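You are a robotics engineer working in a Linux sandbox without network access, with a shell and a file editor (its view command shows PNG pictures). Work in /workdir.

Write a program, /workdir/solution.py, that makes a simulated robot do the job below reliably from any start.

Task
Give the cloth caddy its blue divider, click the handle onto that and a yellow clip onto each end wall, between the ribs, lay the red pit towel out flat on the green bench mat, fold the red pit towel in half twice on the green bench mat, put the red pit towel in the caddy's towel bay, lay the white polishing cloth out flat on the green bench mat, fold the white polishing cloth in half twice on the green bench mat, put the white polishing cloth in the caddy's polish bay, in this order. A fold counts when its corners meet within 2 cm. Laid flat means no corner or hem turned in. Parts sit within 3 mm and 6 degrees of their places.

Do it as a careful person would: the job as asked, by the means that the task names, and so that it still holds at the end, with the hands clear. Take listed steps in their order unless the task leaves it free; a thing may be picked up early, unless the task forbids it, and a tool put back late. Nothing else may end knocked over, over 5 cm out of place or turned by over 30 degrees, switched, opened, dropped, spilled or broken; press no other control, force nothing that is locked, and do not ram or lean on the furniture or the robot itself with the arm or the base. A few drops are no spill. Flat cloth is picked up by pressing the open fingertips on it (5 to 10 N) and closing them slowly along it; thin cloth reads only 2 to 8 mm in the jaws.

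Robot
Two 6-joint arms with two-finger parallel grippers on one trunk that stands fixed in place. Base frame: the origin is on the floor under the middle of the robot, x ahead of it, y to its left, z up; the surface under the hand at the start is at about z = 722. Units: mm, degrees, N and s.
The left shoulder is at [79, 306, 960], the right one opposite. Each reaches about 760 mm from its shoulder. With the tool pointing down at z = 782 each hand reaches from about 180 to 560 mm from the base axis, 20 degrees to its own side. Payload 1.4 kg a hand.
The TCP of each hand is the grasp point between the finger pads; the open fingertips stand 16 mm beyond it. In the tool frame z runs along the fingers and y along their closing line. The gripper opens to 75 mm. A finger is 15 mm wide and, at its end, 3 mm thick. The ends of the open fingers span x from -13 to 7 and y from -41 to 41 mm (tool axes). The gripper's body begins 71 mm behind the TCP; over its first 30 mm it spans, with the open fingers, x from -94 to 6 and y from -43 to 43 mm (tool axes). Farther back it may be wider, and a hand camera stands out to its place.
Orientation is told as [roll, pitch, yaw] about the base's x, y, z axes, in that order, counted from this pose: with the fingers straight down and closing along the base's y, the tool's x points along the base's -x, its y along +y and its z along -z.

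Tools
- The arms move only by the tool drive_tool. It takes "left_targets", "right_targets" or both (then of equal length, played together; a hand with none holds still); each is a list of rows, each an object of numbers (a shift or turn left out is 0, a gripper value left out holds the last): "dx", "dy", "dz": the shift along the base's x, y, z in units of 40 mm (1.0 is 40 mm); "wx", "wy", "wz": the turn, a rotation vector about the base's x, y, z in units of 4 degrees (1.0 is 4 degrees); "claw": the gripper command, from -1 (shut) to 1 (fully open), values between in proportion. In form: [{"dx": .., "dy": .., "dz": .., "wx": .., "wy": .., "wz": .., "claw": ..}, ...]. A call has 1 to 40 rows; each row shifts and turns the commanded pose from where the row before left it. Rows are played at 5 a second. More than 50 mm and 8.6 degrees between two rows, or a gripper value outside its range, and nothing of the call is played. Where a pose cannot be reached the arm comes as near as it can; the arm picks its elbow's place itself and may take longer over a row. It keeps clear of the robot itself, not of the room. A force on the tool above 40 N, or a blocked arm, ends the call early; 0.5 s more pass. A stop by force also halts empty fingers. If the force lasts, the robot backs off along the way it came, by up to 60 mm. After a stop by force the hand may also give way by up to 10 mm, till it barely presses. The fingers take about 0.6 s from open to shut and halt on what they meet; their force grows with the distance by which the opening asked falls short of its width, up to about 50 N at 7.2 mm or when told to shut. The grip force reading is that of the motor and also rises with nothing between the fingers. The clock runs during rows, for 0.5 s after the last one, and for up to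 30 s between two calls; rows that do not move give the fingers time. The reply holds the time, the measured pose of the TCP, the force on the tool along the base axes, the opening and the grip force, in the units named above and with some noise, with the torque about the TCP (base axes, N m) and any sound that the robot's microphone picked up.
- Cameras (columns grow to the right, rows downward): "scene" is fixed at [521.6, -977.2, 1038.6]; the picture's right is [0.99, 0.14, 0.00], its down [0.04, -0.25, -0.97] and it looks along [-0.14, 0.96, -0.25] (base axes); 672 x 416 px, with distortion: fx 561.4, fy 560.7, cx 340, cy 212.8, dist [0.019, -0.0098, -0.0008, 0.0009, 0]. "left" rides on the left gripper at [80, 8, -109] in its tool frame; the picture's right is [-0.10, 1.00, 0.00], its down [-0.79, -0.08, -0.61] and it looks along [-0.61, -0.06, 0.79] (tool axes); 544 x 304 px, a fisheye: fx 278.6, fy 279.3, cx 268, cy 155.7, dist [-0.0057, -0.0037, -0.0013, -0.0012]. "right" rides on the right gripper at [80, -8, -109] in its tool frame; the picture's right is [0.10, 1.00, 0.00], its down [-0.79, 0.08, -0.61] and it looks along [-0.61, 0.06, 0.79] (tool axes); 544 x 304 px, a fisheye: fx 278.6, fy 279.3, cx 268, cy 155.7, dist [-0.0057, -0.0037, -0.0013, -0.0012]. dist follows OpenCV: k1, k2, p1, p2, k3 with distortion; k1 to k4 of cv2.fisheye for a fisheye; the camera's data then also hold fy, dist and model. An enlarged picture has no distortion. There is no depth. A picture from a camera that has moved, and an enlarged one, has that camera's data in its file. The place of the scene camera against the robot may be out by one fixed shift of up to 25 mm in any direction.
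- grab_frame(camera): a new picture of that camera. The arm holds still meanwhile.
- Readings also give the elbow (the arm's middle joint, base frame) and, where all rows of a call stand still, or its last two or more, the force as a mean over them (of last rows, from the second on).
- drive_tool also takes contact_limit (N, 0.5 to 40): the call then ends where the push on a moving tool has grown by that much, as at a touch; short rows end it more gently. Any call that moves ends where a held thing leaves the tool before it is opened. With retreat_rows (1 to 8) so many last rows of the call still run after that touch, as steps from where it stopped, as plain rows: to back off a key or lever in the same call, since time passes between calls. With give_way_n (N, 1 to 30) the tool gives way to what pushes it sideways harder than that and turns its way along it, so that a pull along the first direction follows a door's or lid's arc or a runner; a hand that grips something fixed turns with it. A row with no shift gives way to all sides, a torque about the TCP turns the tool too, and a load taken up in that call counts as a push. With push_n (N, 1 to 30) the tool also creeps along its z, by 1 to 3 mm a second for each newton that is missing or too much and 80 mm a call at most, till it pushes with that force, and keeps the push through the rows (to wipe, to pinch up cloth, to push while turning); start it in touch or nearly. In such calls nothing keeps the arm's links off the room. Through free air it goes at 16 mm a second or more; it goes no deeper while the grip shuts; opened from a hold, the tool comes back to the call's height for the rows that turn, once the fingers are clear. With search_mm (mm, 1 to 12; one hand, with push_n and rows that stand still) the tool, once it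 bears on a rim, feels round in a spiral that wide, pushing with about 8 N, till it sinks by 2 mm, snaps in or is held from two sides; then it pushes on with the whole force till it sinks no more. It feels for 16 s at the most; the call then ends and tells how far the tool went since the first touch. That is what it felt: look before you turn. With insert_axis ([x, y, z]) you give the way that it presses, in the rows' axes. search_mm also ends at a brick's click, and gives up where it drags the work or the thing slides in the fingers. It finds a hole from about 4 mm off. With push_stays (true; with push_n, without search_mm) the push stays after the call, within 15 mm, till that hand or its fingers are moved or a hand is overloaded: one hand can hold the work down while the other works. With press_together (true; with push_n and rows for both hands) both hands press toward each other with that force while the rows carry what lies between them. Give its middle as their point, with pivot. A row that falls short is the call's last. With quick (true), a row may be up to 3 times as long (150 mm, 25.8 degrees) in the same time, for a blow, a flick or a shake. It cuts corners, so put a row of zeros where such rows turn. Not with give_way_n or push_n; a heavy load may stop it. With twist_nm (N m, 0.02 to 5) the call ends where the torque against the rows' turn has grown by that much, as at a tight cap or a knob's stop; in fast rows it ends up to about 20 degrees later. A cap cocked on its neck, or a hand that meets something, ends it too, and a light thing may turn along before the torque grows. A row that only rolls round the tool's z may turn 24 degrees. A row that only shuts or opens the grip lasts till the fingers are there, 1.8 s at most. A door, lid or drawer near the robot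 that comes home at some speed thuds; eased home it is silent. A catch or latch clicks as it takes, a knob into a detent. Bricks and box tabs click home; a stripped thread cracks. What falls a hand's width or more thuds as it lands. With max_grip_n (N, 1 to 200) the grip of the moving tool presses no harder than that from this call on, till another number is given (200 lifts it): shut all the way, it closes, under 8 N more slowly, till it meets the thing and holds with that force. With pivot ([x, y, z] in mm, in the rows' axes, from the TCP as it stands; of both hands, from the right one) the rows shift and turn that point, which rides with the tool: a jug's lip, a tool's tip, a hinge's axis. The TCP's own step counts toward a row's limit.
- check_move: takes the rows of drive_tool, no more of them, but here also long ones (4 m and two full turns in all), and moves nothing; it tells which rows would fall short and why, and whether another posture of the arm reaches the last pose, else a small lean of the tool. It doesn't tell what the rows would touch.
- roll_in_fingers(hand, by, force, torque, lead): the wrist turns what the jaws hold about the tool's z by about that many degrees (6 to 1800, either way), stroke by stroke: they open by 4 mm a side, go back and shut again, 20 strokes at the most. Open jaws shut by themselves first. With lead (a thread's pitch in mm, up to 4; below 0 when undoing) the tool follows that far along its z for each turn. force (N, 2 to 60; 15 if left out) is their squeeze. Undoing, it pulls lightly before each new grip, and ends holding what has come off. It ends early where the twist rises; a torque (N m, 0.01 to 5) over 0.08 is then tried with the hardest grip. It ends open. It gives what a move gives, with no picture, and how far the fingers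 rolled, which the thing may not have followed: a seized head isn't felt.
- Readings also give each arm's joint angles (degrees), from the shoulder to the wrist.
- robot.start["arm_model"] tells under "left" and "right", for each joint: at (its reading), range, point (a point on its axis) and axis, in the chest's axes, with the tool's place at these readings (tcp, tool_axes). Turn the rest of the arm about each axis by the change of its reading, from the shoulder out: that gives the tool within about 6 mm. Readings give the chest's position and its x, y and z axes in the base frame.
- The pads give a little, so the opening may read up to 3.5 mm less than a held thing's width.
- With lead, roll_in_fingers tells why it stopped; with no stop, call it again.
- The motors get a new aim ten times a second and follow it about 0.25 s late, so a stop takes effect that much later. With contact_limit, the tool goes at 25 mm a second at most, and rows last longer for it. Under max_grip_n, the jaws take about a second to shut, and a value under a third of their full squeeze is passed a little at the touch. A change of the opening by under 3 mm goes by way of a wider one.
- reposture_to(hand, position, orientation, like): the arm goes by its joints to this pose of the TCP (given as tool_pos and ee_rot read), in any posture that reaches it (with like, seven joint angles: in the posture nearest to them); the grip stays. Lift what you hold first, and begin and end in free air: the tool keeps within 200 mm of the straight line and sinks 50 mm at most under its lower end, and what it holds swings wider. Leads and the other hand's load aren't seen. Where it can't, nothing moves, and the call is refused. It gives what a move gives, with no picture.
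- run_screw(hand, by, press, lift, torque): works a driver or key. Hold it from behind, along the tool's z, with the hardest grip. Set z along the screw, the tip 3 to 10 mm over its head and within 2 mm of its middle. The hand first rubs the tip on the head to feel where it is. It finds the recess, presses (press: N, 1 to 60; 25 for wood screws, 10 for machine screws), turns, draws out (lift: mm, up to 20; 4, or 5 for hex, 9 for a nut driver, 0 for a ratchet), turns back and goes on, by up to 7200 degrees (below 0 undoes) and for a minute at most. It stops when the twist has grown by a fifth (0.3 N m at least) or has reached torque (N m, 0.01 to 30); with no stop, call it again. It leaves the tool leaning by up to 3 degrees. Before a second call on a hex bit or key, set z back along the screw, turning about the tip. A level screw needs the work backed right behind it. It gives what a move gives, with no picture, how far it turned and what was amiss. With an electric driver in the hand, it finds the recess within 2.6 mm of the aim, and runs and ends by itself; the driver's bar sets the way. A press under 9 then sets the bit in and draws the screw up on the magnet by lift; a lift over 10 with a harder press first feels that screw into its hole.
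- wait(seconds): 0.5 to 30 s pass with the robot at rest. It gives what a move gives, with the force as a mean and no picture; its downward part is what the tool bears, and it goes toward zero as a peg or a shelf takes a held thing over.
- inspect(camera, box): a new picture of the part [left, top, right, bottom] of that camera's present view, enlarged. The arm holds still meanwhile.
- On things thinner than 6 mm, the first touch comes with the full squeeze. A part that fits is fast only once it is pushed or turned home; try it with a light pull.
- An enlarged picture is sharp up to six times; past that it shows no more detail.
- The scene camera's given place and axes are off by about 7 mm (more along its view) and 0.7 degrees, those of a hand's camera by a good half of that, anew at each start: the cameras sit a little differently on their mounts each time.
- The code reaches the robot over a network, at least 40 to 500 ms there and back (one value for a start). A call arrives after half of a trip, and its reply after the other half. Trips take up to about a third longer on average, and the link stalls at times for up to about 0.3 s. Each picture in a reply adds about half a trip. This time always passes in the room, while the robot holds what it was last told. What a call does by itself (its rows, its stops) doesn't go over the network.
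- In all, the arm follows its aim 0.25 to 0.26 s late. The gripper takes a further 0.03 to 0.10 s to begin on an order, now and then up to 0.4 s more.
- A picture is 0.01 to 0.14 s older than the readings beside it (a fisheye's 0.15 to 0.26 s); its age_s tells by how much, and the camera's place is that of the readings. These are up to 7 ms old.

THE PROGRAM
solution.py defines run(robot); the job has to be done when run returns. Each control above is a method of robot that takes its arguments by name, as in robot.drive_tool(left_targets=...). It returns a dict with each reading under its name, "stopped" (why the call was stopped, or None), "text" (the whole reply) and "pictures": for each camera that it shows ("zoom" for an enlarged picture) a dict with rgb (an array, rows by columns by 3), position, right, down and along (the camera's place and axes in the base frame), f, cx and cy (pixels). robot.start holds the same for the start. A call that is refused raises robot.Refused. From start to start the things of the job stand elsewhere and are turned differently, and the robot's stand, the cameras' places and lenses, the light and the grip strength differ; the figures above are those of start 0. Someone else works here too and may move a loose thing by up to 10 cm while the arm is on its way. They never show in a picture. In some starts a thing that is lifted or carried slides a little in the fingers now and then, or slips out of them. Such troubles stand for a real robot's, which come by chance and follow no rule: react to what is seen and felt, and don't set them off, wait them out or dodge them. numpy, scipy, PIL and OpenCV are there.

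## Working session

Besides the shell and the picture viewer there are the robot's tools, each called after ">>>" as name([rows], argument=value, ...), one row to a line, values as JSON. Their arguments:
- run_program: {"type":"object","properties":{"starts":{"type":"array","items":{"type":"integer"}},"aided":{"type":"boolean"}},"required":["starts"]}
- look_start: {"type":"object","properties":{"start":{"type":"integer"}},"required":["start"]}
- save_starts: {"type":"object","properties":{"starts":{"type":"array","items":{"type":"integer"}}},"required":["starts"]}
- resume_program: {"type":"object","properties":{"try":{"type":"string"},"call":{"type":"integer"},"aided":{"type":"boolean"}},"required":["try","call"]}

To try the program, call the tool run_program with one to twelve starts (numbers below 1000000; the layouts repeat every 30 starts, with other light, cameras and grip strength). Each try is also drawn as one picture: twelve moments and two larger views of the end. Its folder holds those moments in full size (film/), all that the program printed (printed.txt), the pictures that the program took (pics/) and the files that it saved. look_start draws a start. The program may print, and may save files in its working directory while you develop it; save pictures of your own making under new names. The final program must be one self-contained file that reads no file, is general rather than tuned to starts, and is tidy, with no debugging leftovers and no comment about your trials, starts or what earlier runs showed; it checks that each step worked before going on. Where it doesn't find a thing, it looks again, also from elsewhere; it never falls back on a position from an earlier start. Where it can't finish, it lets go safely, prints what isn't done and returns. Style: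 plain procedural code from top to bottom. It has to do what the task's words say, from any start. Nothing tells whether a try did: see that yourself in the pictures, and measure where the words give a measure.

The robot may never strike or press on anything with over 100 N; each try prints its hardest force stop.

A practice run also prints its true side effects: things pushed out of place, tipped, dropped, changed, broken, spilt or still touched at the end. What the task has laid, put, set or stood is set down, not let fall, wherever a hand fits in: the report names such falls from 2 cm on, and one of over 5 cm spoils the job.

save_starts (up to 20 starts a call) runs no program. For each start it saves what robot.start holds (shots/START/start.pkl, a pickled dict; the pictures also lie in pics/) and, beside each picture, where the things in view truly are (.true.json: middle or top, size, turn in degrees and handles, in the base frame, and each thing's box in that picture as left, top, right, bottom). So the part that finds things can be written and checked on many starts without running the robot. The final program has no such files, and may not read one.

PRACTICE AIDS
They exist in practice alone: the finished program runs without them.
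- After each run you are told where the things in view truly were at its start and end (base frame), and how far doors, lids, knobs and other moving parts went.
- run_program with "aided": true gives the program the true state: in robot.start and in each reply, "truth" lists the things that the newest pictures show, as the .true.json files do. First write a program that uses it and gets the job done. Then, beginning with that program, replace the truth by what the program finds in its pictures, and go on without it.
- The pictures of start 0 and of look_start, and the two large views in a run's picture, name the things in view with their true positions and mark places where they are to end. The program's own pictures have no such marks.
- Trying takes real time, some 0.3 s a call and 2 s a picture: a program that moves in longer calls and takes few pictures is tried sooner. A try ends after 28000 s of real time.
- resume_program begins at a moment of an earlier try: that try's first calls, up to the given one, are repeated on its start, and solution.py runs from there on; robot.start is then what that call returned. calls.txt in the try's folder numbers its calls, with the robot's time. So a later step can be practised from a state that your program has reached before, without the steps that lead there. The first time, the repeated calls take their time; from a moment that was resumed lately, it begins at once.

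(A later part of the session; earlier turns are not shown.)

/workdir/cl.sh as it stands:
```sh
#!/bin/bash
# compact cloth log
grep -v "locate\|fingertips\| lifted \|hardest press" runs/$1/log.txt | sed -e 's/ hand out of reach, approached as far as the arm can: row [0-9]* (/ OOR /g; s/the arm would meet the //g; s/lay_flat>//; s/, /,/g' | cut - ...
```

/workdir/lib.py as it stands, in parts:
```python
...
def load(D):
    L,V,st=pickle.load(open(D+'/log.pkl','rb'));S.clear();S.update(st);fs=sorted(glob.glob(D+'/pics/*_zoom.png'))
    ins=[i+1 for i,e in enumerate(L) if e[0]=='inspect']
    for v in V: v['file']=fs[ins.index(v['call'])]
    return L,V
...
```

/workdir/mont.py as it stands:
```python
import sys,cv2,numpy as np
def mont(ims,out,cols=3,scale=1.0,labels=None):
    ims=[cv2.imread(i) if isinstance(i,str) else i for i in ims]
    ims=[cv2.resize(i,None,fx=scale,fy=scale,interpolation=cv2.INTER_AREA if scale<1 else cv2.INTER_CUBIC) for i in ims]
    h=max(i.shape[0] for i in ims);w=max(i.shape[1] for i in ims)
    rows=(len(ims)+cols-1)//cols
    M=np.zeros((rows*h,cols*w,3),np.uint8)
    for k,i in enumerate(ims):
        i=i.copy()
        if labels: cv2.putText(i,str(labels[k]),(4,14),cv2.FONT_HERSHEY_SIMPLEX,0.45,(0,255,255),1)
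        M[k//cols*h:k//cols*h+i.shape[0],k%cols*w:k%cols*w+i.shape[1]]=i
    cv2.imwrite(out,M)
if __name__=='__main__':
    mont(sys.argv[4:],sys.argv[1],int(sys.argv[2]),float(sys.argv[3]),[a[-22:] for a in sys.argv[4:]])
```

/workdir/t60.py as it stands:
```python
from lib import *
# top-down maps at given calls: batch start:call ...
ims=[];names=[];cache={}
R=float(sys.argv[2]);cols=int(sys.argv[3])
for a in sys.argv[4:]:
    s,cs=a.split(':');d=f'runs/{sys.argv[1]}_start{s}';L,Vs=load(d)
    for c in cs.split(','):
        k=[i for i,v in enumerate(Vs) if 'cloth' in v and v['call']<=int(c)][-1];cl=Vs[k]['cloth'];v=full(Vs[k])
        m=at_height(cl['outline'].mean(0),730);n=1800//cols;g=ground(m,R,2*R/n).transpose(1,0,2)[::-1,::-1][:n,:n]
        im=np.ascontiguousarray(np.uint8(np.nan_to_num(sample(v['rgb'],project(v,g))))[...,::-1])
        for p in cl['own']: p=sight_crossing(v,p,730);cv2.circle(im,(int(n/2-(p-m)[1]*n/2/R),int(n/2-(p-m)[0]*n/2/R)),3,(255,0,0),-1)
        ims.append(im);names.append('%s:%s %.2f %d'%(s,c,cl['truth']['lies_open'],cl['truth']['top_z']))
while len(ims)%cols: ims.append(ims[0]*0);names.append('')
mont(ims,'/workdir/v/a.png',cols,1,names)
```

View /workdir/v/a.png

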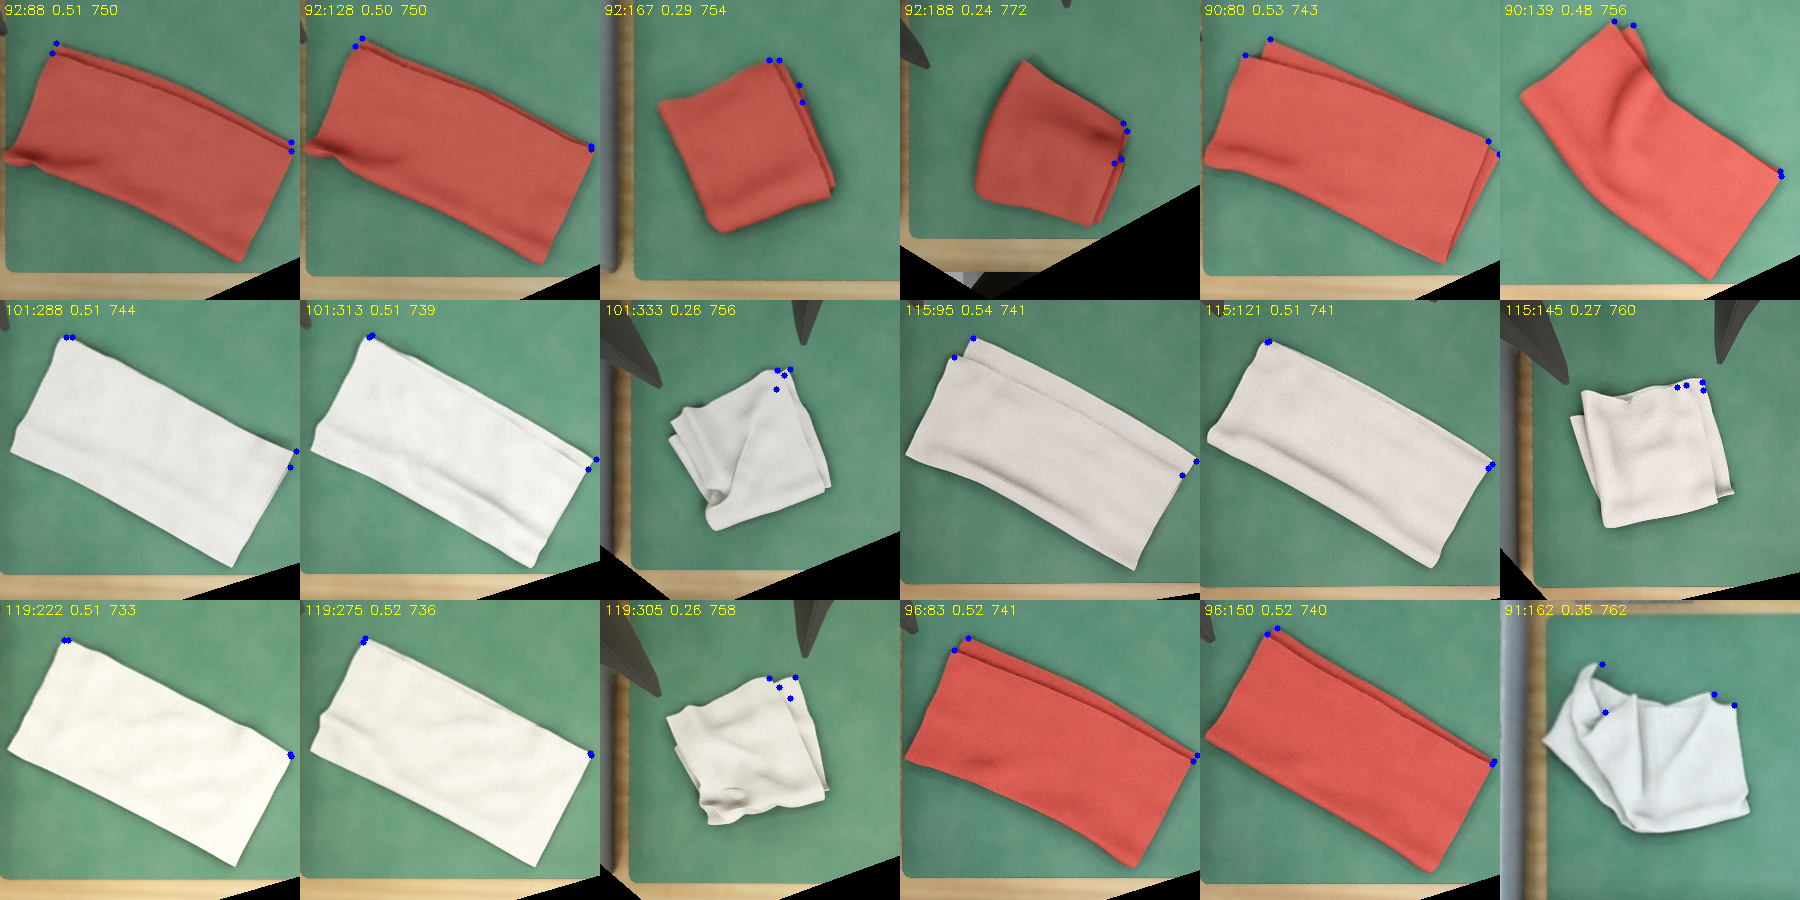

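```bash
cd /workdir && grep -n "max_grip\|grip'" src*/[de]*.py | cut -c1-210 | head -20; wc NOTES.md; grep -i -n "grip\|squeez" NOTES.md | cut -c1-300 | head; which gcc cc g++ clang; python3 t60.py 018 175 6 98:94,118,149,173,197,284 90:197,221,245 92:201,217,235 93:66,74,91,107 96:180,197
```

```text
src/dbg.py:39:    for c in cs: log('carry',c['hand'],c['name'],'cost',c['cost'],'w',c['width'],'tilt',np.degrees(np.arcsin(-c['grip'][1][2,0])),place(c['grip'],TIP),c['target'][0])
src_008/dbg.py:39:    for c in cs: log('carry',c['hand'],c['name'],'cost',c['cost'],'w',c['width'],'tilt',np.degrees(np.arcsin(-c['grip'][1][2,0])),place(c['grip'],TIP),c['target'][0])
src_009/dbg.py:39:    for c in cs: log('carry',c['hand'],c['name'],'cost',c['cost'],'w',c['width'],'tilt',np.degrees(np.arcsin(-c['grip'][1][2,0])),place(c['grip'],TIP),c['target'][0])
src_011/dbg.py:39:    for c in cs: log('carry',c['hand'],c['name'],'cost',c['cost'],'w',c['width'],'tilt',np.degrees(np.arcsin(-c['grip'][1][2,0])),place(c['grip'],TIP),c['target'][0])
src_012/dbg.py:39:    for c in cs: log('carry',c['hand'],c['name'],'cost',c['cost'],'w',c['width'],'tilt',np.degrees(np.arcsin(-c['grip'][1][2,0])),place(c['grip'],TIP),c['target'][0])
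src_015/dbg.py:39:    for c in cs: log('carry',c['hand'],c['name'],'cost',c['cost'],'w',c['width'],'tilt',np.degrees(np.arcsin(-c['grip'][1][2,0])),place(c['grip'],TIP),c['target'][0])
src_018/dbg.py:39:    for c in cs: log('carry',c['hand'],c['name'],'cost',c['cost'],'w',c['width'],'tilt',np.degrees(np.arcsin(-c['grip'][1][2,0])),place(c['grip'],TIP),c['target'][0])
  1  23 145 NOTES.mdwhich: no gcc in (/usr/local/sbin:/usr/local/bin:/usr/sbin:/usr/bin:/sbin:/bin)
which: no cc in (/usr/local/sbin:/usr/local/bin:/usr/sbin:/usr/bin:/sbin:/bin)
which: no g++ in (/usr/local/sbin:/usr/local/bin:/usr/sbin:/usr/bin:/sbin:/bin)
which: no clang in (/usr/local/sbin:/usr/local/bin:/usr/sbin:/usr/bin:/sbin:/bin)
```

View /workdir/v/a.png

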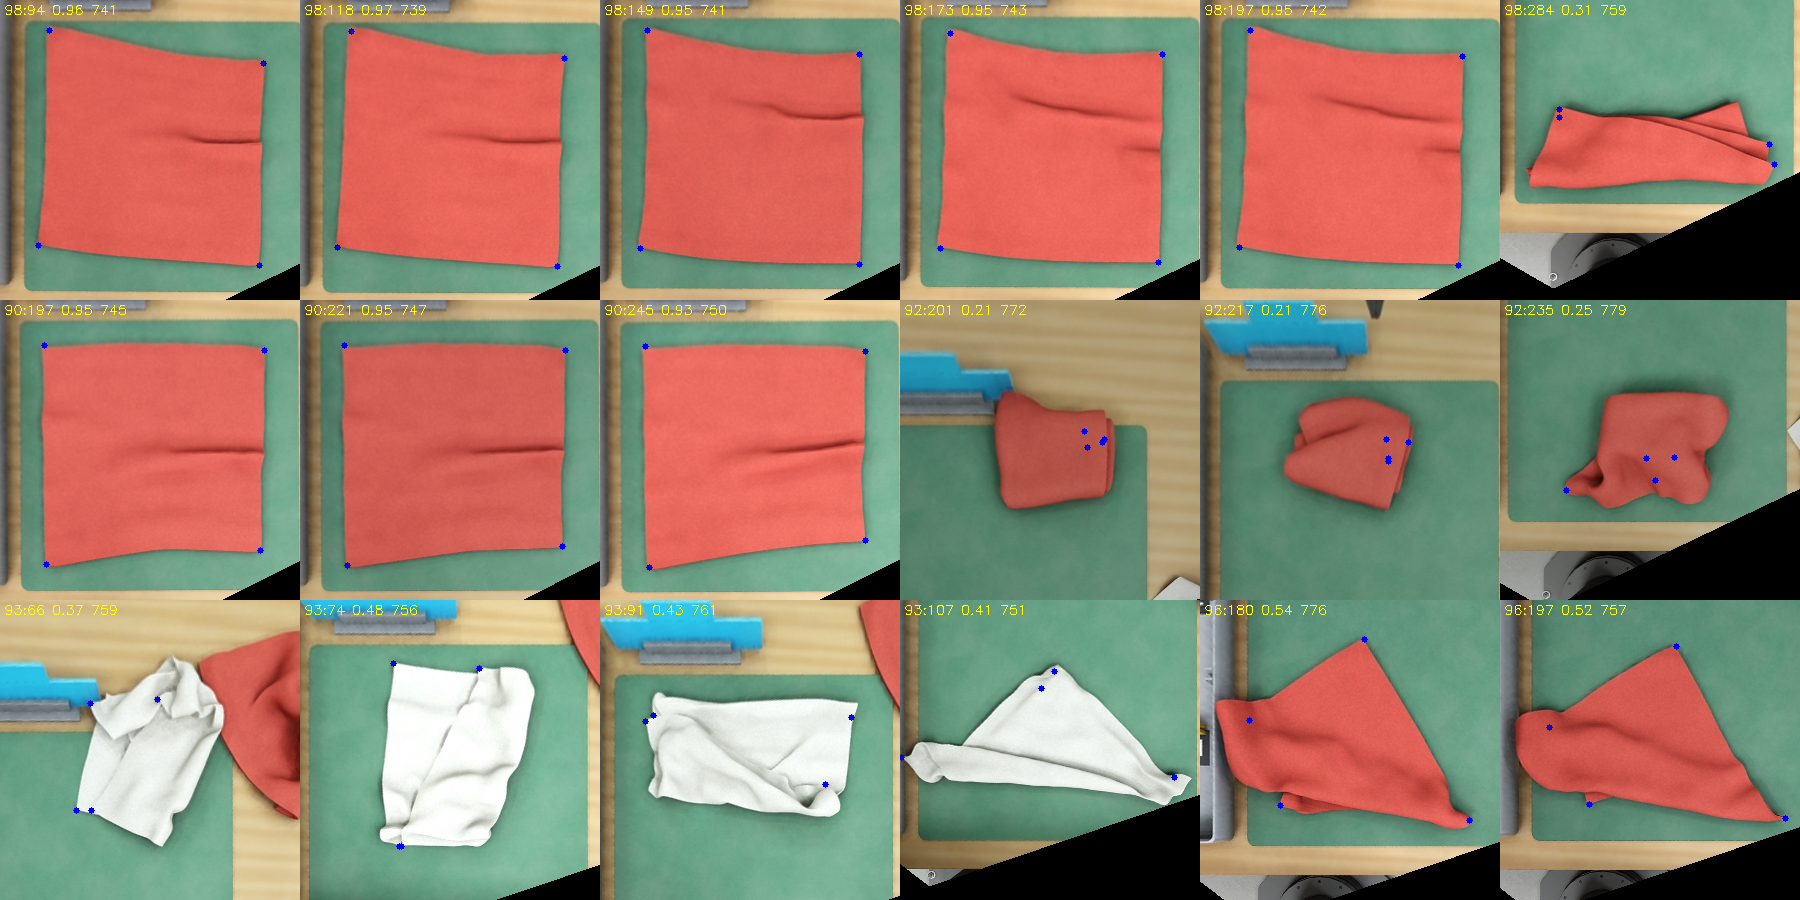

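```bash
cd /workdir && for s in 115 119; do awk '/===== fold2/{f=1} /===== stow/{f=0} f' runs/018_start$s/log.txt | grep -E "wipe|rest|  true" | sed -E 's/ +/ /g; s/\.0\b//g; s/\[ /[/g; s/, /,/g' | cut -d' ' -f2- | cut -c1-100 | awk '/^rest/{printf " r%s", substr($0,7); next} {printf "\n%s", $0}'; done; echo; awk '/===== fold /{f=1} /===== unfold/{f=0} f' runs/018_start119/log.txt | grep -E "HEMS|wipe|rest" | sed -E 's/ +/ /g; s/\.0\b//g; s/\[ /[/g; s/, /,/g' | cut -d' ' -f2- | cut -c1-100 | awk '/^rest/{l=substr($0,7); next} {printf " r%s\n%s", l, $0; l=""}' | head -30; grep -n -A14 "^def finger_points" src/*.py | cut -d- -f3- ; grep -n "^FINGER" src/*.py; ls runs/018_start100/pics | sed -n '50,64p' | tr '\n' ' '; ./cl.sh 018_start100 170 | sed -n '/^37 /,/^46 /p' | head -20
```

```text
true open 0.27 top 760 own [[41,-11,1],[43,16,2],[42,6,7],[49,-10,1]] d [27,10,17,8,17,26]
wipe [('r',[34,-8],[-7,12],0)] r [14.3 0 6.1] r [10.8 2 6.9] r [4.8 4.1 6.8] r [-0.3 3.5 7.1]
true open 0.27 top 757 own [[40,-6,1],[43,16,3],[41,4,5],[51,-7,1]] d [22,12,14,11,10,24]
wipe [('r',[36,-5],[-10,12],0)] r [15.3 0 5.9] r [9 2.7 6.6] r [4 2.9 6.7] r [-0.2 2.3 6.7]
true open 0.27 top 756 own [[39,-2,1],[42,17,2],[40,8,5],[51,-4,1]] d [19,9,16,12,10,22]
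wipe [('r',[36,-2],[-10,12],0)] r [15.6 0 5.6] r [10.8 2.5 6.7] r [5.8 3.3 6.7] r [0.3 3.4 6.8]
true open 0.27 top 756 own [[39,1,1],[41,19,2],[40,9,5],[51,-1,1]] d [18,10,14,12,8,22]
true open 0.26 top 758 own [[29,-1,1],[49,21,1],[50,-6,1],[40,10,1]] d [29,27,18,15,21,14]
wipe [('r',[35,-5],[-16,10],0)] r [18.7 0 5.4] r [12.1 2.6 6.4] r [1.8 3 6.8] r [-1.2 1.9 6.8]
true open 0.25 top 757 own [[28,-1,1],[43,16,1],[44,-6,2],[37,10,1]] d [22,22,17,14,16,8]
wipe [('r',[29,-5],[-12,10],0)] r [15.6 -0 5.7] r [7.4 2.8 6.2] r [4.1 3 6.6] r [-3.5 1.8 6.7]
true open 0.25 top 755 own [[27,-1,1],[40,15,1],[42,-5,1],[34,11,1]] d [20,20,17,13,15,7]
 r
===== fold white 184.2 {'overlap': 6.5,'margin': 11.5,'tilt': -13,'wipe': 3.5,'span2': 58} r
HEMS est [23.6 17.7] [11 16.6] [-5.6 15.2] true [26.7 15.8] [-1 14.3] r
wipe [('l',[56,86],[2,15],48),('r',[-58,-113],[27,3],0)] r [-3.3 3.1 8.2] [-1.5 -0.2 6.1]
HEMS est [0.5 -5.4] [2.4 -5.5] [6 -5.6] true [1.9 -4.6] [6.9 -3.7] r
wipe [('r',[19,-5],[-8,3],0)] r [0.7 2 6.9]
HEMS est [0.4 -6.6] [6.3 -6.9] [10.1 -7.1] true [0.3 -6.3] [7 -1.6] r
wipe [('r',[15,-3],[-5,2],0)] r [-1.8 1.4 6.9]
HEMS est [0.6 -6] [6.8 -6.3] [9.3 -6.4] true [0.3 -6.3] [7 -1.5] r
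wipe [('r',[15,-3],[-4,2],0)] r [0.7 0.7 6.8]
HEMS est [0.6 -6.6] [6.8 -6.9] [8.9 -6.9] true [0.3 -6.3] [7 -1.5] r
wipe [('r',[15,-3],[-4,2],0)] r [0.1 1.2 6.5]
HEMS est [0.4 -6.6] [7 -6.9] [9.4 -7] true [0.3 -6.3] [7 -1.5] r
wipe [('r',[15,-3],[-4,2],0)] r [0.5 1.1 6.8]
HEMS est [0.4 -6.6] [6.9 -6.9] [8.8 -7] true [0.3 -6.3] [7 -1.5] r
wipe [('r',[14,-3],[-4,2],0)] r [0.9 0.9 6.7]
===== fold white 520.1 {'overlap': 3.5,'margin': 8.5,'tilt': -13,'wipe': 3.5,'span2': 72} r
HEMS est [-6.2 0] [-3.9 0] [-4.3 0] true [-1.3 -1.8] [-0.9 4] r
wipe [('l',[59,87],[-3,6],48),('r',[-44,-112],[-6,1],0)] r [1.1 -0.9 8.2] [0.9 0.3 6.6]
HEMS est [-3.1 0] [-1.3 0] [-3.4 0] true [-1.3 -1.8] [3.1 2.7] r
wipe [('r',[13,-8],[-9,4],0)] r [0.2 2.4 6.6]
HEMS est [-2.4 0] [7.3 -0.1] [5.3 -0.1] true [-3.2 -4.9] [3.2 4.9] r
wipe [('l',[56,88],[1,5],44),('r',[-41,-110],[-9,-1],0)] r [-0.5 1.4 7.8] [0.3 -0.1 6.3]
HEMS est [-1.3 0] [5 -0.1] [6.6 -0.2] true [-1.4 -1.8] [7.1 -0.9] r
wipe [('r',[9,-6],[-3,2],0)] r [0.5 1 6.7]
HEMS est [-0.1 0] [6.2 -0.2] [7.1 -0.2] true [-1.4 -1.8] [6.3 0.9] r
wipe [('r',[7,-7],[-2,1],0)] r [0.9 0.9 6.4]
HEMS est [-0.8 0] [6.3 -0.2] [6.7 -0.2] true [-1.4 -1.8] [5.8 1.8] r
wipe [('r',[7,-7],[-2,1],0)] r [0.7 0.4 6.7]
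HEMS est [-0.2 0] [6.5 -0.2] [7.1 -0.2] true [-1.4 -1.8] [5.8 1.8] r
src/b_vision.py:8:def finger_points(gap, side, margin=0.0):
    """Points on one finger, in the tool frame."""
    points = []
    for z in np.r_[16 + margin, 12:-36:-4, -45, -57, -66]:
        thickness = np.interp(-z, [-16, 13, 57], [3, 6, 24])
        for x in np.linspace(7 + margin, -6 - margin - (16 - z), 6):
            points += [[x, side * (gap / 2 + y), z] for y in (-margin, thickness / 2, thickness + margin)]
    return np.array(points)


def box_corners(size, centre=(0, 0, 0)):
    return np.array([[x, y, z] for x in (-0.5, 0.5) for y in (-0.5, 0.5) for z in (-0.5, 0.5)]) * size + centre


def project(view, points):
118_zoom.png 129_zoom.json 129_zoom.png 139_zoom.json 139_zoom.png 151_zoom.json 151_zoom.png 153_zoom.json 153_zoom.png 155_zoom.json 155_zoom.png 163_zoom.json 163_zoom.png 173_zoom.json 173_zoom.png 37 SHAPE 0.57 True stray inf [255.7 222.1 255.7 222.1]
37   true open 0.58 top 765.0 own [[37,-213,1],[70,-243,20],[252,-102,3],[31,29,3]] d [44,230,256,242,241,274]
37 --- op 1 71.3 44 0 2 1 True
37 tips [(1,0.8),(3,0.8),(2,0.9),(0,0.7),(-1,0.3)]
37 pair 0.73 6.23 3 2
39 shut left open 6.8 tilt 52 dir 57 off [21.6 -3.0  6.2] Fz 9.3 13.7
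39 shut right open 2.5 tilt 36 dir 54 off [19.9 -3.1 10.3] Fz 6.1 56.7
42 spread 246.72 46.98 away True 149
43 placed [([90,124,19],5.9),([92,-113,17],2.5)] own [[-112,146,3],[-126,-112,3],[101,-122,1],[94,129,2]]
46 SHAPE 0.47 True stray inf [174.7 160.4 414.6 158.9]
```

```bash
cd /workdir && cat src/b_vision.py
```

```text
# ---------------------------------------------------------------- pictures

WIDE, AHEAD, BELOW, FINGERS = [60, 0, 484, 200], [90, 0, 454, 200], [90, 0, 454, 60], [170, 60, 370, 260]
MAT_TOP, FLOOR, RIM = TABLE + 2, TABLE + 4, TABLE + 44
MAT, CADDY, LABEL = np.array([320.0, 330.0, 2.0]), np.array([358.0, 178.0, 43.6]), np.array([42.0, 120.0, 0.0])


def finger_points(gap, side, margin=0.0):
    """Points on one finger, in the tool frame."""
    points = []
    for z in np.r_[16 + margin, 12:-36:-4, -45, -57, -66]:
        thickness = np.interp(-z, [-16, 13, 57], [3, 6, 24])
        for x in np.linspace(7 + margin, -6 - margin - (16 - z), 6):
            points += [[x, side * (gap / 2 + y), z] for y in (-margin, thickness / 2, thickness + margin)]
    return np.array(points)


def box_corners(size, centre=(0, 0, 0)):
    return np.array([[x, y, z] for x in (-0.5, 0.5) for y in (-0.5, 0.5) for z in (-0.5, 0.5)]) * size + centre


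def project(view, points):
    seen = local(view['camera'], points)
    return seen[..., :2] / np.maximum(seen[..., 2:], 1) * view['f'] + view['centre']


def cover(view, points):
    """The pixels that a convex body covers."""
    mask = np.zeros(view['rgb'].shape[:2], np.uint8)
    cv2.fillConvexPoly(mask, cv2.convexHull(np.clip(project(view, points), -9999, 9999).round().astype(np.int32)), 1)
    return mask > 0


def camera_mount(hand, errors):
    return S['mount'][hand][0] + errors[6:9], turn(errors[9:12]) @ S['mount'][hand][1]


def camera_pose(view, errors):
    return compose(true_pose(view['hand'], view['read'], errors), camera_mount(view['hand'], errors))


def picture_pose(picture):
    u, _, v = np.linalg.svd(np.column_stack([picture['right'], picture['down'], picture['along']]))
    return np.array(picture['position'], float), u @ v


def look(hand, box=AHEAD):
    """Takes an undistorted picture with a hand's camera."""
    if S['queue'][hand]:
        pause(hand, 1)
    play()
    renew_commands()
    picture = S['robot'].inspect(camera=hand, box=box)['pictures']['zoom']
    view = {'hand': hand, 'rgb': np.asarray(picture['rgb'], np.float32), 'f': picture['f'],
            'centre': np.array([picture['cx'], picture['cy']]) - 0.4,
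            'read': compose(picture_pose(picture), invert(S['mount'][hand]))}
    view['camera'] = camera_pose(view, errors_of(hand))
    view['tool'] = true_pose(hand, view['read'], errors_of(hand))
    view['hidden'] = cover(view, place(view['tool'], box_corners([100, 130, 40], [-42, 0, -82])))
    for side in (-1, 1):
        view['hidden'] |= cover(view, place(view['tool'], finger_points(opening(hand), side, 1.2)))
    return view


def blanked(view, boxes):
    """A copy of a view in which what some boxes cover counts as hidden."""
    hidden = view['hidden'].copy()
    for pose, size in boxes:
        corners = place(pose, box_corners(size + 3))
        if local(view['camera'], corners)[:, 2].min() > 10:
            hidden |= cover(view, corners)
    return dict(view, hidden=hidden)


def paler(hue, among):
    """Above zero where a hue is much weaker than in the pixels that show it clearly."""
    clear = hue[among & (hue > 0.26)]
    return (np.median(clear) if len(clear) > 500 else 0.45) - 0.2 - hue


def tint(view, name):
    """A picture that is above zero on things of one colour, with NaN where the hand is in the way."""
    red, green, blue = view['rgb'].transpose(2, 0, 1)
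    light = (red + green + blue) / 3 + 10
    around = cv2.blur(light, (61, 61))
    value = {'green': lambda: np.minimum(green - red - 0.15 * light, green - blue) / around,
             'not green': lambda: np.minimum(0.2 - (green - red) / light, 0.2),
             'grey': lambda: 1.5 * (0.12 * light - green + blue) / around,
             'dark': lambda: 0.6 - 0.8 * light / around,
             'black': lambda: np.log(60 / light),
             'wood': lambda: np.minimum(red - green, green - blue - 0.18 * light) / around,
             'yellow': lambda: np.minimum(np.minimum(green - 0.4 * red - 0.6 * blue - 0.27 * light, 2 * red - 1.7 * green) / light, 0.2),
             'blue': lambda: np.minimum(np.minimum(green - red - 0.4 * light, 2 * blue - 1.9 * green) / light, 0.25),
             'red': lambda: (red - 1.5 * green + 0.5 * blue - 0.3 * light) / around,
             'white': lambda: np.min([paler((green - red) / light, green > blue), paler((red - blue) / light, green > 0.7 * red), light / 70 - 1], 0)}[name]()
    value[view['hidden']] = np.nan
    return value


def sample(image, pixels):
    pixels = pixels.astype(np.float32)
    return cv2.remap(image, pixels[..., 0], pixels[..., 1], cv2.INTER_LINEAR, borderValue=(np.nan,) * 3)


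def ground(centre, radius, step):
    """A level square grid of points; rows run along y and columns along x."""
    x, y = np.meshgrid(*[np.arange(-radius, radius + step / 2, step)] * 2)
    return np.dstack([x, y, 0 * x]) + centre


def find_rectangle(evidence, grid, size, border):
    """The pose of the rectangle that best holds positive evidence with negative evidence around it, and its score."""
    step = grid[0, 1, 0] - grid[0, 0, 0]
    patch = ground(np.zeros(3), step * int((length(size[:2]) / 2 + border) / step + 1), step)
    evidence = np.nan_to_num(evidence).astype(np.float32)
    best = None, -1.0
    for angle in np.arange(-90, 90, 3 if size[0] > 100 else 6):
        beyond = (np.abs(patch @ yaw(angle))[..., :2] - size[:2] / 2).max(axis=2)
        inside, ring = beyond < 0, (beyond >= 0) & (beyond < border)
        score = cv2.filter2D(evidence, -1, np.float32(0.6 * inside / inside.sum() - 0.4 * ring / ring.sum()), borderType=cv2.BORDER_CONSTANT)
        _, top, _, (column, row) = cv2.minMaxLoc(score)
        if top > best[1]:
            best = (grid[row, column], yaw(angle)), top
    return best


def box_edges(size, centre, margin, spacing, top_only=False):
    """Points along a box's edges: for each its place and the normals of the two faces that meet there."""
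    axes, edges = np.eye(3), []
    for along, first, second in ((1, 0, 2), (0, 1, 2)) + (() if top_only else ((2, 0, 1),)):
        half = size[along] / 2 - margin
        for one in (-axes[first], axes[first]):
            for other in ((UP,) if top_only else (-axes[second], axes[second])):
                for offset in np.linspace(-half, half, int(2 * half / spacing) + 1):
                    edges.append([centre + (one + other) * size / 2 + offset * axes[along], one, other])
    return np.array(edges)


def placed_edges(pose, edges):
    edges = edges @ pose[1].T
    edges[:, 0] += pose[0]
    return edges


def find_edges(view, image, edges, span, outermost=False):
    """Looks across each edge for the steepest outward fall of the image. Gives which were found, where, and the normals."""
    pixels = project(view, edges[:, 0])
    normals = unit(project(view, edges[:, 0] + np.cross(edges[:, 1], edges[:, 2])) - pixels)[:, ::-1] * [1, -1]
    normals *= np.sign(((project(view, edges[:, 0] + edges[:, 1]) - pixels) * normals).sum(1))[:, None]
    offsets = np.arange(-span - 2, span + 2.1, 0.5)
    profile = sample(image, pixels[:, None] + normals[:, None] * offsets[:, None])
    fall = np.nan_to_num(profile[:, :-4] - profile[:, 4:])
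    border = np.nancumsum(np.clip(10 * profile, -0.5, 1), axis=1).argmax(1)
    if outermost:
        fall[np.abs(offsets[2:-2] - offsets[border, None]) > 4] = 0
    peak, each = fall[:, 1:-1].argmax(1) + 1, np.arange(len(edges))
    before, top, after = fall[each, peak - 1], fall[each, peak], fall[each, peak + 1]
    offset = offsets[peak + 2] + 0.25 * (before - after) / np.minimum(before - 2 * top + after, -1e-9)
    found = (top > 0.17) & (before > 0) & (after > 0) & (top >= before) & (top >= after)
    return found, pixels + normals * offset[:, None], normals


def misfit(view, points, pixels, normals):
    """How far points project from pixels along the normals, and the gradient of that by the points' places."""
    seen = local(view['camera'], points)
    slope = np.c_[normals, -(normals * seen[:, :2]).sum(1) / seen[:, 2]] * view['f'] / seen[:, 2:]
    return ((project(view, points) - pixels) * normals).sum(1), slope @ view['camera'][1].T


def by_motion(points, gradient, pivot):
    """The gradient by a shift and a turn of all points about a pivot."""
    return np.c_[gradient, np.radians(np.cross(points - pivot, gradient))]


def weights(residual, scale):
    return 0.2 / (1 + (residual / scale) ** 2) ** 2 / scale ** 2


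def narrowing(span):
    return [(width, 0.45 * width - 0.75) for width in (45, 32, 20, 12, 7, 4, 3) if width <= span]


# ---------------------------------------------------------------- the mat, the caddy and the arms' errors

def frame(name, calibration=None):
    """The pose of the mat's or the caddy's middle, at floor level."""
    x, y, angle = (S['calibration'] if calibration is None else calibration)[SLOT[name]]
    return np.array([x, y, 0.0]), yaw(angle)


def set_frame(name, pose):
    slot = SLOT[name]
    S['calibration'][slot] = pose[0][0], pose[0][1], bearing(pose[1][:, 0])
    S['covariance'][slot, :] = S['covariance'][:, slot] = 0
    S['covariance'][slot, slot] = np.diag([400.0, 400.0, 25.0])


def fitted_parts():
    """The boxes (pose, size) of what has been put on or into the caddy."""
    return [(compose(frame('caddy'), pose), size) for pose, size in S['fitted']]


def loosen(name, distance):
    """Allows for the mat or the caddy having moved by about a distance."""
    S['covariance'][SLOT[name], SLOT[name]] += np.diag([distance, distance, distance / 3]) ** 2


LANDMARKS = [('mat', 'green', box_edges(MAT, (TABLE + 1) * UP, 15, 6, True)),
             ('caddy', 'grey', box_edges(CADDY, (TABLE + CADDY[2] / 2) * UP, 12, 6, True)),
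             ('caddy', 'dark', np.vstack([box_edges(LABEL, np.array([x, 0, FLOOR + 0.6]), 3, 3, True) for x in (-69, 109)]))]


def sight_crossing(view, points, z):
    """Where the lines of sight to the points pass a height."""
    sight = view['camera'][0] - points
    return points + sight * (z - points[..., 2:]) / sight[..., 2:]


def over_caddy(view, points, z, margin):
    return (np.abs(local(frame('caddy'), sight_crossing(view, points, z))[..., :2]) < CADDY[:2] / 2 + margin).all(-1)


def in_sight(view, colour, edges):
    if colour == 'green':
        return ~(over_caddy(view, edges[:, 0], RIM, 6) | over_caddy(view, edges[:, 0], RIM - 20, 6))
    if colour == 'grey':
        return ((view['camera'][0] - edges[:, 0]) * edges[:, 1]).sum(1) < -10
    return over_caddy(view, edges[:, 0], RIM, -9)


def motion_between(first, second):
    return np.r_[second[0] - first[0], turn_vector(second[1] @ first[1].T)]


def view_spread(view):
    """The covariance of the camera's shift and turn that the play in the joints leaves open."""
    hand = view['hand']
    cameras = [compose(forward(hand, inverse(hand, view['read']) + step), S['mount'][hand]) for step in np.eye(7, 6, -1) * RATTLE]
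    motions = np.array([motion_between(cameras[0], camera) for camera in cameras[1:]])
    return motions.T @ motions + np.diag([0.3] * 3 + [0.08] * 3) ** 2


def locate(view, span=12, names=('caddy', 'mat'), least=0.5):
    """Fits the calibration to the edges of the mat, the caddy and its labels.

    Tells whether at least a share of the first named one's edges fit; if not, nothing is changed."""
    slot, count = SLOT[view['hand']], len(S['calibration'])
    prior = np.r_[S['calibration'], np.zeros(6)]  # the last six: what this one view is off by besides
    certainty = np.linalg.inv(block_diag(S['covariance'], view_spread(view)))
    camera = camera_pose(view, prior[slot])
    moves = np.c_[np.zeros((6, count)), np.eye(6)]
    for index, step in enumerate(np.eye(21) * 0.01):
        moves[:, slot.start + index] = motion_between(camera, camera_pose(view, prior[slot] + step)) / 0.01
    held = [(compose(view['tool'], invert(carry['grip'])), carry['size']) for hand, carry in S['held'].items() if hand == view['hand']]
    free = blanked(view, fitted_parts() + held)
    landmarks = [(name, colour, edges, tint(free, colour)) for name, colour, edges in LANDMARKS if name in names]
    state, first_guess = prior.copy(), camera
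    view['camera'] = camera
    for width, scale in narrowing(span):
        matches, shown = [], dict.fromkeys(names, 8)
        for name, colour, edges, image in landmarks:
            placed = placed_edges(frame(name, state), edges)
            visible = in_sight(view, colour, placed) & np.isfinite(sample(image, project(view, placed[:, :1]))[:, 0])
            found, pixels, normals = find_edges(view, image, placed, width, colour == 'dark' and width > 4)
            found &= visible
            matches.append((name, edges[found, 0], pixels[found], normals[found]))
            shown[name] += visible.sum()
        for _ in range(3):
            normal, pull, fitting = certainty.copy(), certainty @ (state - prior), dict.fromkeys(names, 8)
            for name, points, pixels, normals in matches:
                points = place(frame(name, state), points)
                residual, gradient = misfit(view, points, pixels, normals)
                jacobian = -by_motion(points, gradient, view['camera'][0]) @ moves
                jacobian[:, SLOT[name]] = by_motion(points, gradient, frame(name, state)[0])[:, [0, 1, 5]]
                weighted = jacobian.T * weights(residual, scale)
                normal, pull = normal + weighted @ jacobian, pull + weighted @ residual
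                fitting[name] += (np.abs(residual) < 1.2).sum()
            state -= np.linalg.solve(normal, pull)
            camera = camera_pose(view, state[slot])
            view['camera'] = camera[0] + state[-6:-3], turn(state[-3:]) @ camera[1]
    fits = fitting[names[0]] >= least * shown[names[0]]
    note('locate', {name: fitting[name] / shown[name] for name in names}, (state - prior)[42:48])
    if fits:
        S['calibration'], S['covariance'] = state[:count], np.linalg.inv(normal)[:count, :count]
    else:
        view['camera'] = first_guess
    view['tool'] = compose(view['camera'], invert(camera_mount(view['hand'], errors_of(view['hand']))))
    return fits


def fingertip_pixel(view, near):
    """The topmost point of the dark finger that reaches up to about a pixel, or None."""
    left, top = np.maximum(near.astype(int) - 70, 0)
    window = cv2.GaussianBlur(view['rgb'], (0, 0), 0.8)[top:top + 170, left:left + 140]
    vividness = window.max(2) - window.min(2) + 0.2 * window[..., 1]
    _, labels, stats, _ = cv2.connectedComponentsWithStats(np.uint8(vividness < np.percentile(vividness, [2, 65]).mean()))
    if len(stats) < 2:
        return None
    rows, columns = np.nonzero(labels == 1 + stats[1:, cv2.CC_STAT_AREA].argmax())
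    return np.array([left + columns[rows < rows.min() + 4].mean(), top + rows.min() - 0.5]) if rows.min() > 1 else None


def measure_fingertips(hand):
    """Fixes the camera's place on the hand from where the open fingertips show against the mat."""
    for x, y, height in ((-40, 50, 230), (-70, 90, 200), (0, 60, 200)):
        travel(hand, sight_pose(hand, place(frame('mat'), [x, y, MAT_TOP]), height, slant=0.58), 75)
        view, slot = look(hand, FINGERS), SLOT[hand]
        ends = [[6.6, side * (opening(hand) / 2 + 0.8), 15.7] for side in (-1, 1)]
        shown = np.array([project(dict(view, camera=camera_mount(hand, errors_of(hand) + step)), ends) for step in np.eye(22, 21, -1) * 0.01])
        seen = [fingertip_pixel(view, pixel) for pixel in shown[0]]
        if any(pixel is None for pixel in seen):
            continue
        surprise, jacobian = (seen - shown[0]).ravel(), np.zeros((4, len(S['calibration'])))
        jacobian[:, slot] = (shown[1:] - shown[0]).reshape(21, 4).T / 0.01
        weight = np.linalg.inv(jacobian @ S['covariance'] @ jacobian.T + np.eye(4) * 0.5)
        note('fingertips', surprise, surprise @ weight @ surprise)
        if surprise @ weight @ surprise < 40:
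            gain = S['covariance'] @ jacobian.T @ weight
            S['calibration'], S['covariance'] = S['calibration'] + gain @ surprise, S['covariance'] - gain @ jacobian @ S['covariance']
            return
    raise RuntimeError(f'the {hand} fingertips do not show against the mat')


def find_landmark(name, views):
    """Finds the mat or the caddy in views from high above the bench."""
    size, colour = (MAT, 'green') if name == 'mat' else (CADDY, 'grey')
    grid = ground(np.array([480, 0, TABLE + size[2]]), 520, 5)
    evidence = sum(np.nan_to_num(np.sign(sample(tint(view, colour), project(view, grid)))) for view in views)
    wood = np.any([sample(tint(view, 'wood'), project(view, grid)) > 0 for view in views], axis=0)
    bench = np.zeros(wood.shape, np.uint8)
    if wood.any():
        cv2.fillConvexPoly(bench, cv2.convexHull(cv2.findNonZero(np.uint8(wood))), 1)
    pose, score = find_rectangle(np.sign(evidence) * bench, grid, size, 20)
    if score > 0.5:
        set_frame(name, (pose[0], yaw(wrap(bearing(pose[1][:, 0]), 90 if name == 'mat' else 180))))
    return score > 0.5


def parking(hand):
    return reach(hand, np.array([270.0, 330.0, 930.0] if hand == 'left' else [245.0, -430.0, 950.0]))


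def park(hand):
    travel(hand, parking(hand))


def change_to(hand):
    """Takes the other hand out of this one's way."""
    park('left' if hand == 'right' else 'right')
    play()


def sight_pose(hand, point, height, spin=0, least_tilt=0, slant=0.2):
    """A pose whose camera, at a height over a point, sees it at a slant to the fingers' direction (the tips are at 0.58)."""
    poses = []
    for tilt in range(least_tilt, 62, 2):
        rotation = yaw(outward(hand, point)) @ turn([0, -tilt, 0]) @ yaw(spin) @ DOWN
        sight = rotation @ [-slant, 0, 1]
        poses.append((point + sight * height / min(sight[2], -0.3) - rotation @ S['mount'][hand][0], rotation))
        if reserve(hand, poses[-1]) > 4:
            return poses[-1]
    return max(poses, key=lambda pose: reserve(hand, pose))


def calibrate_on(hand, name, stances, refind):
    """Looks at the mat or the caddy in each stance (height, spin, tilt), until the model fits what the camera sees."""
    fitted = 0
    for stance in stances + [(340, 25, 0), (340, -25, 0)]:
        travel(hand, sight_pose(hand, at_height(frame(name)[0], TABLE), *stance))
        view = look(hand, WIDE)
        if refind and not fitted and not find_landmark(name, [view]):
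            continue
        if locate(view, 45, (name,), 0.6):
            fitted += 1
        if fitted == len(stances):
            return
    raise RuntimeError(f'the {name} does not show as expected')


def caddy_in_place(view):
    """Fits the caddy in a view. If it is not about where it was, finds it anew from above and says so."""
    loosen('caddy', 1)
    if locate(view, 12, least=0.7):
        return True
    loosen('caddy', 4)
    if locate(view, 32, least=0.55) or locate(view, 12, least=0.35):
        return True
    calibrate_on(view['hand'], 'caddy', [(340, 0, 0)], True)
    return False


def survey():
    """Finds the mat and the caddy, and calibrates both arms and cameras on them."""
    views = []
    for x, y, tilt in ((370, 170, 9), (330, 260, 3), (430, 120, 27)):
        plan_together({hand: reach(hand, np.array([x, y * SIDE[hand], 1030.0]), tilt) for hand in SIDE}, claw=75)
        views += [look(hand, WIDE) for hand in SIDE]
        if find_landmark('mat', views) and find_landmark('caddy', views):
            break
    else:
        raise RuntimeError('the mat and the caddy were not both found')
    park('left')
    measure_fingertips('right')
    calibrate_on('right', 'mat', [(340, 0, 0), (340, 70, 0), (340, -70, 0), (200, 0, 36)], True)
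    change_to('left')
    measure_fingertips('left')
    calibrate_on('left', 'mat', [(340, 0, 0)], False)
    calibrate_on('left', 'caddy', [(340, 0, 0), (340, -70, 0), (340, 70, 0), (190, 20, 40)], True)
```

```bash
cd /workdir && grep -A2 "^121 SHAPE\|^192 SHAPE\|^111 SHAPE" runs/018_start97/log.txt | cut -c1-150; grep -h "shut" runs/01[58]_start*/log.txt | awk '{print $3, $5}' | sort | awk '{h[$1" "int($2)]++} END{for(k in h) print k, h[k]}' | sort -k1,1 -k2,2n | tr '\n' ';'; ls runs/018_start100/film | tr '\n' ' '; python3 - <<'E'
from lib import *
L,Vs=load('runs/018_start100')
ims=[cv2.resize(cv2.imread(v['file']),(600,600)) for v in Vs if 44<=v['call']<=46][-2:]
f=sorted(glob.glob('runs/018_start100/film/*'))[-1];im=cv2.imread(f);print(im.shape)
ims.append(cv2.resize(im,(600*im.shape[1]//im.shape[0],600)))
cv2.imwrite('v/a.png',np.hstack(ims))
E
```

```text
111 SHAPE 1.0 True stray 8.86 [249.4 255.6 258.6 259.2]
111   true open 0.99 top 737.0 own [[-104, -162, 3], [150, -153, 1], [137, 103, 1], [-112, 85, 13]] d [254, 256, 249, 247, 358, 353]
111 uneven [251.0 251.5 253.2 253.8] [356.3 357.4] [71.9 41.8 73.4 80.9]
--
121 SHAPE 1.0 True stray 8.67 [253.2 257.2 256.8 259.2]
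121   true open 0.99 top 737.0 own [[-106, -123, 1], [147, -126, 1], [152, 132, 1], [-99, 127, 13]] d [253, 258, 251, 250, 362, 352]
121 uneven [251.6 255.4 252.2 257.2] [362.2 356.5] [62.4 52.2 80.9 74.8]
--
192 SHAPE 1.0 True stray 4.85 [258.0 257.3 252.8 258.0]
192   true open 0.99 top 734.0 own [[-106, -114, 1], [146, -124, 1], [159, 133, 1], [-89, 136, 10]] d [252, 257, 248, 250, 362, 350]
192 the white polishing cloth would not lie flat
left 0 9;left 1 17;left 2 41;left 3 28;left 4 29;left 5 12;left 6 24;left 7 24;left 8 11;left 9 2;left 10 1;left 12 2;left 49 1;left 56 1;left 57 1;left 66 1;right 0 7;right 1 22;right 2 44;right 3 38;right 4 33;right 5 31;right 6 31;right 7 29;right 8 24;right 9 4;right 10 5;right 11 2;right 12 1;right 13 2;right 16 1;right 17 1;right 19 1;right 56 1;right 57 1;00_0s.png 01_17s.png 02_42s.png 03_61s.png 04_87s.png 05_122s.png 06_147s.png 07_190s.png 08_230s.png 09_281s.png 10_363s.png 11_420s.png (400, 640, 3)
```

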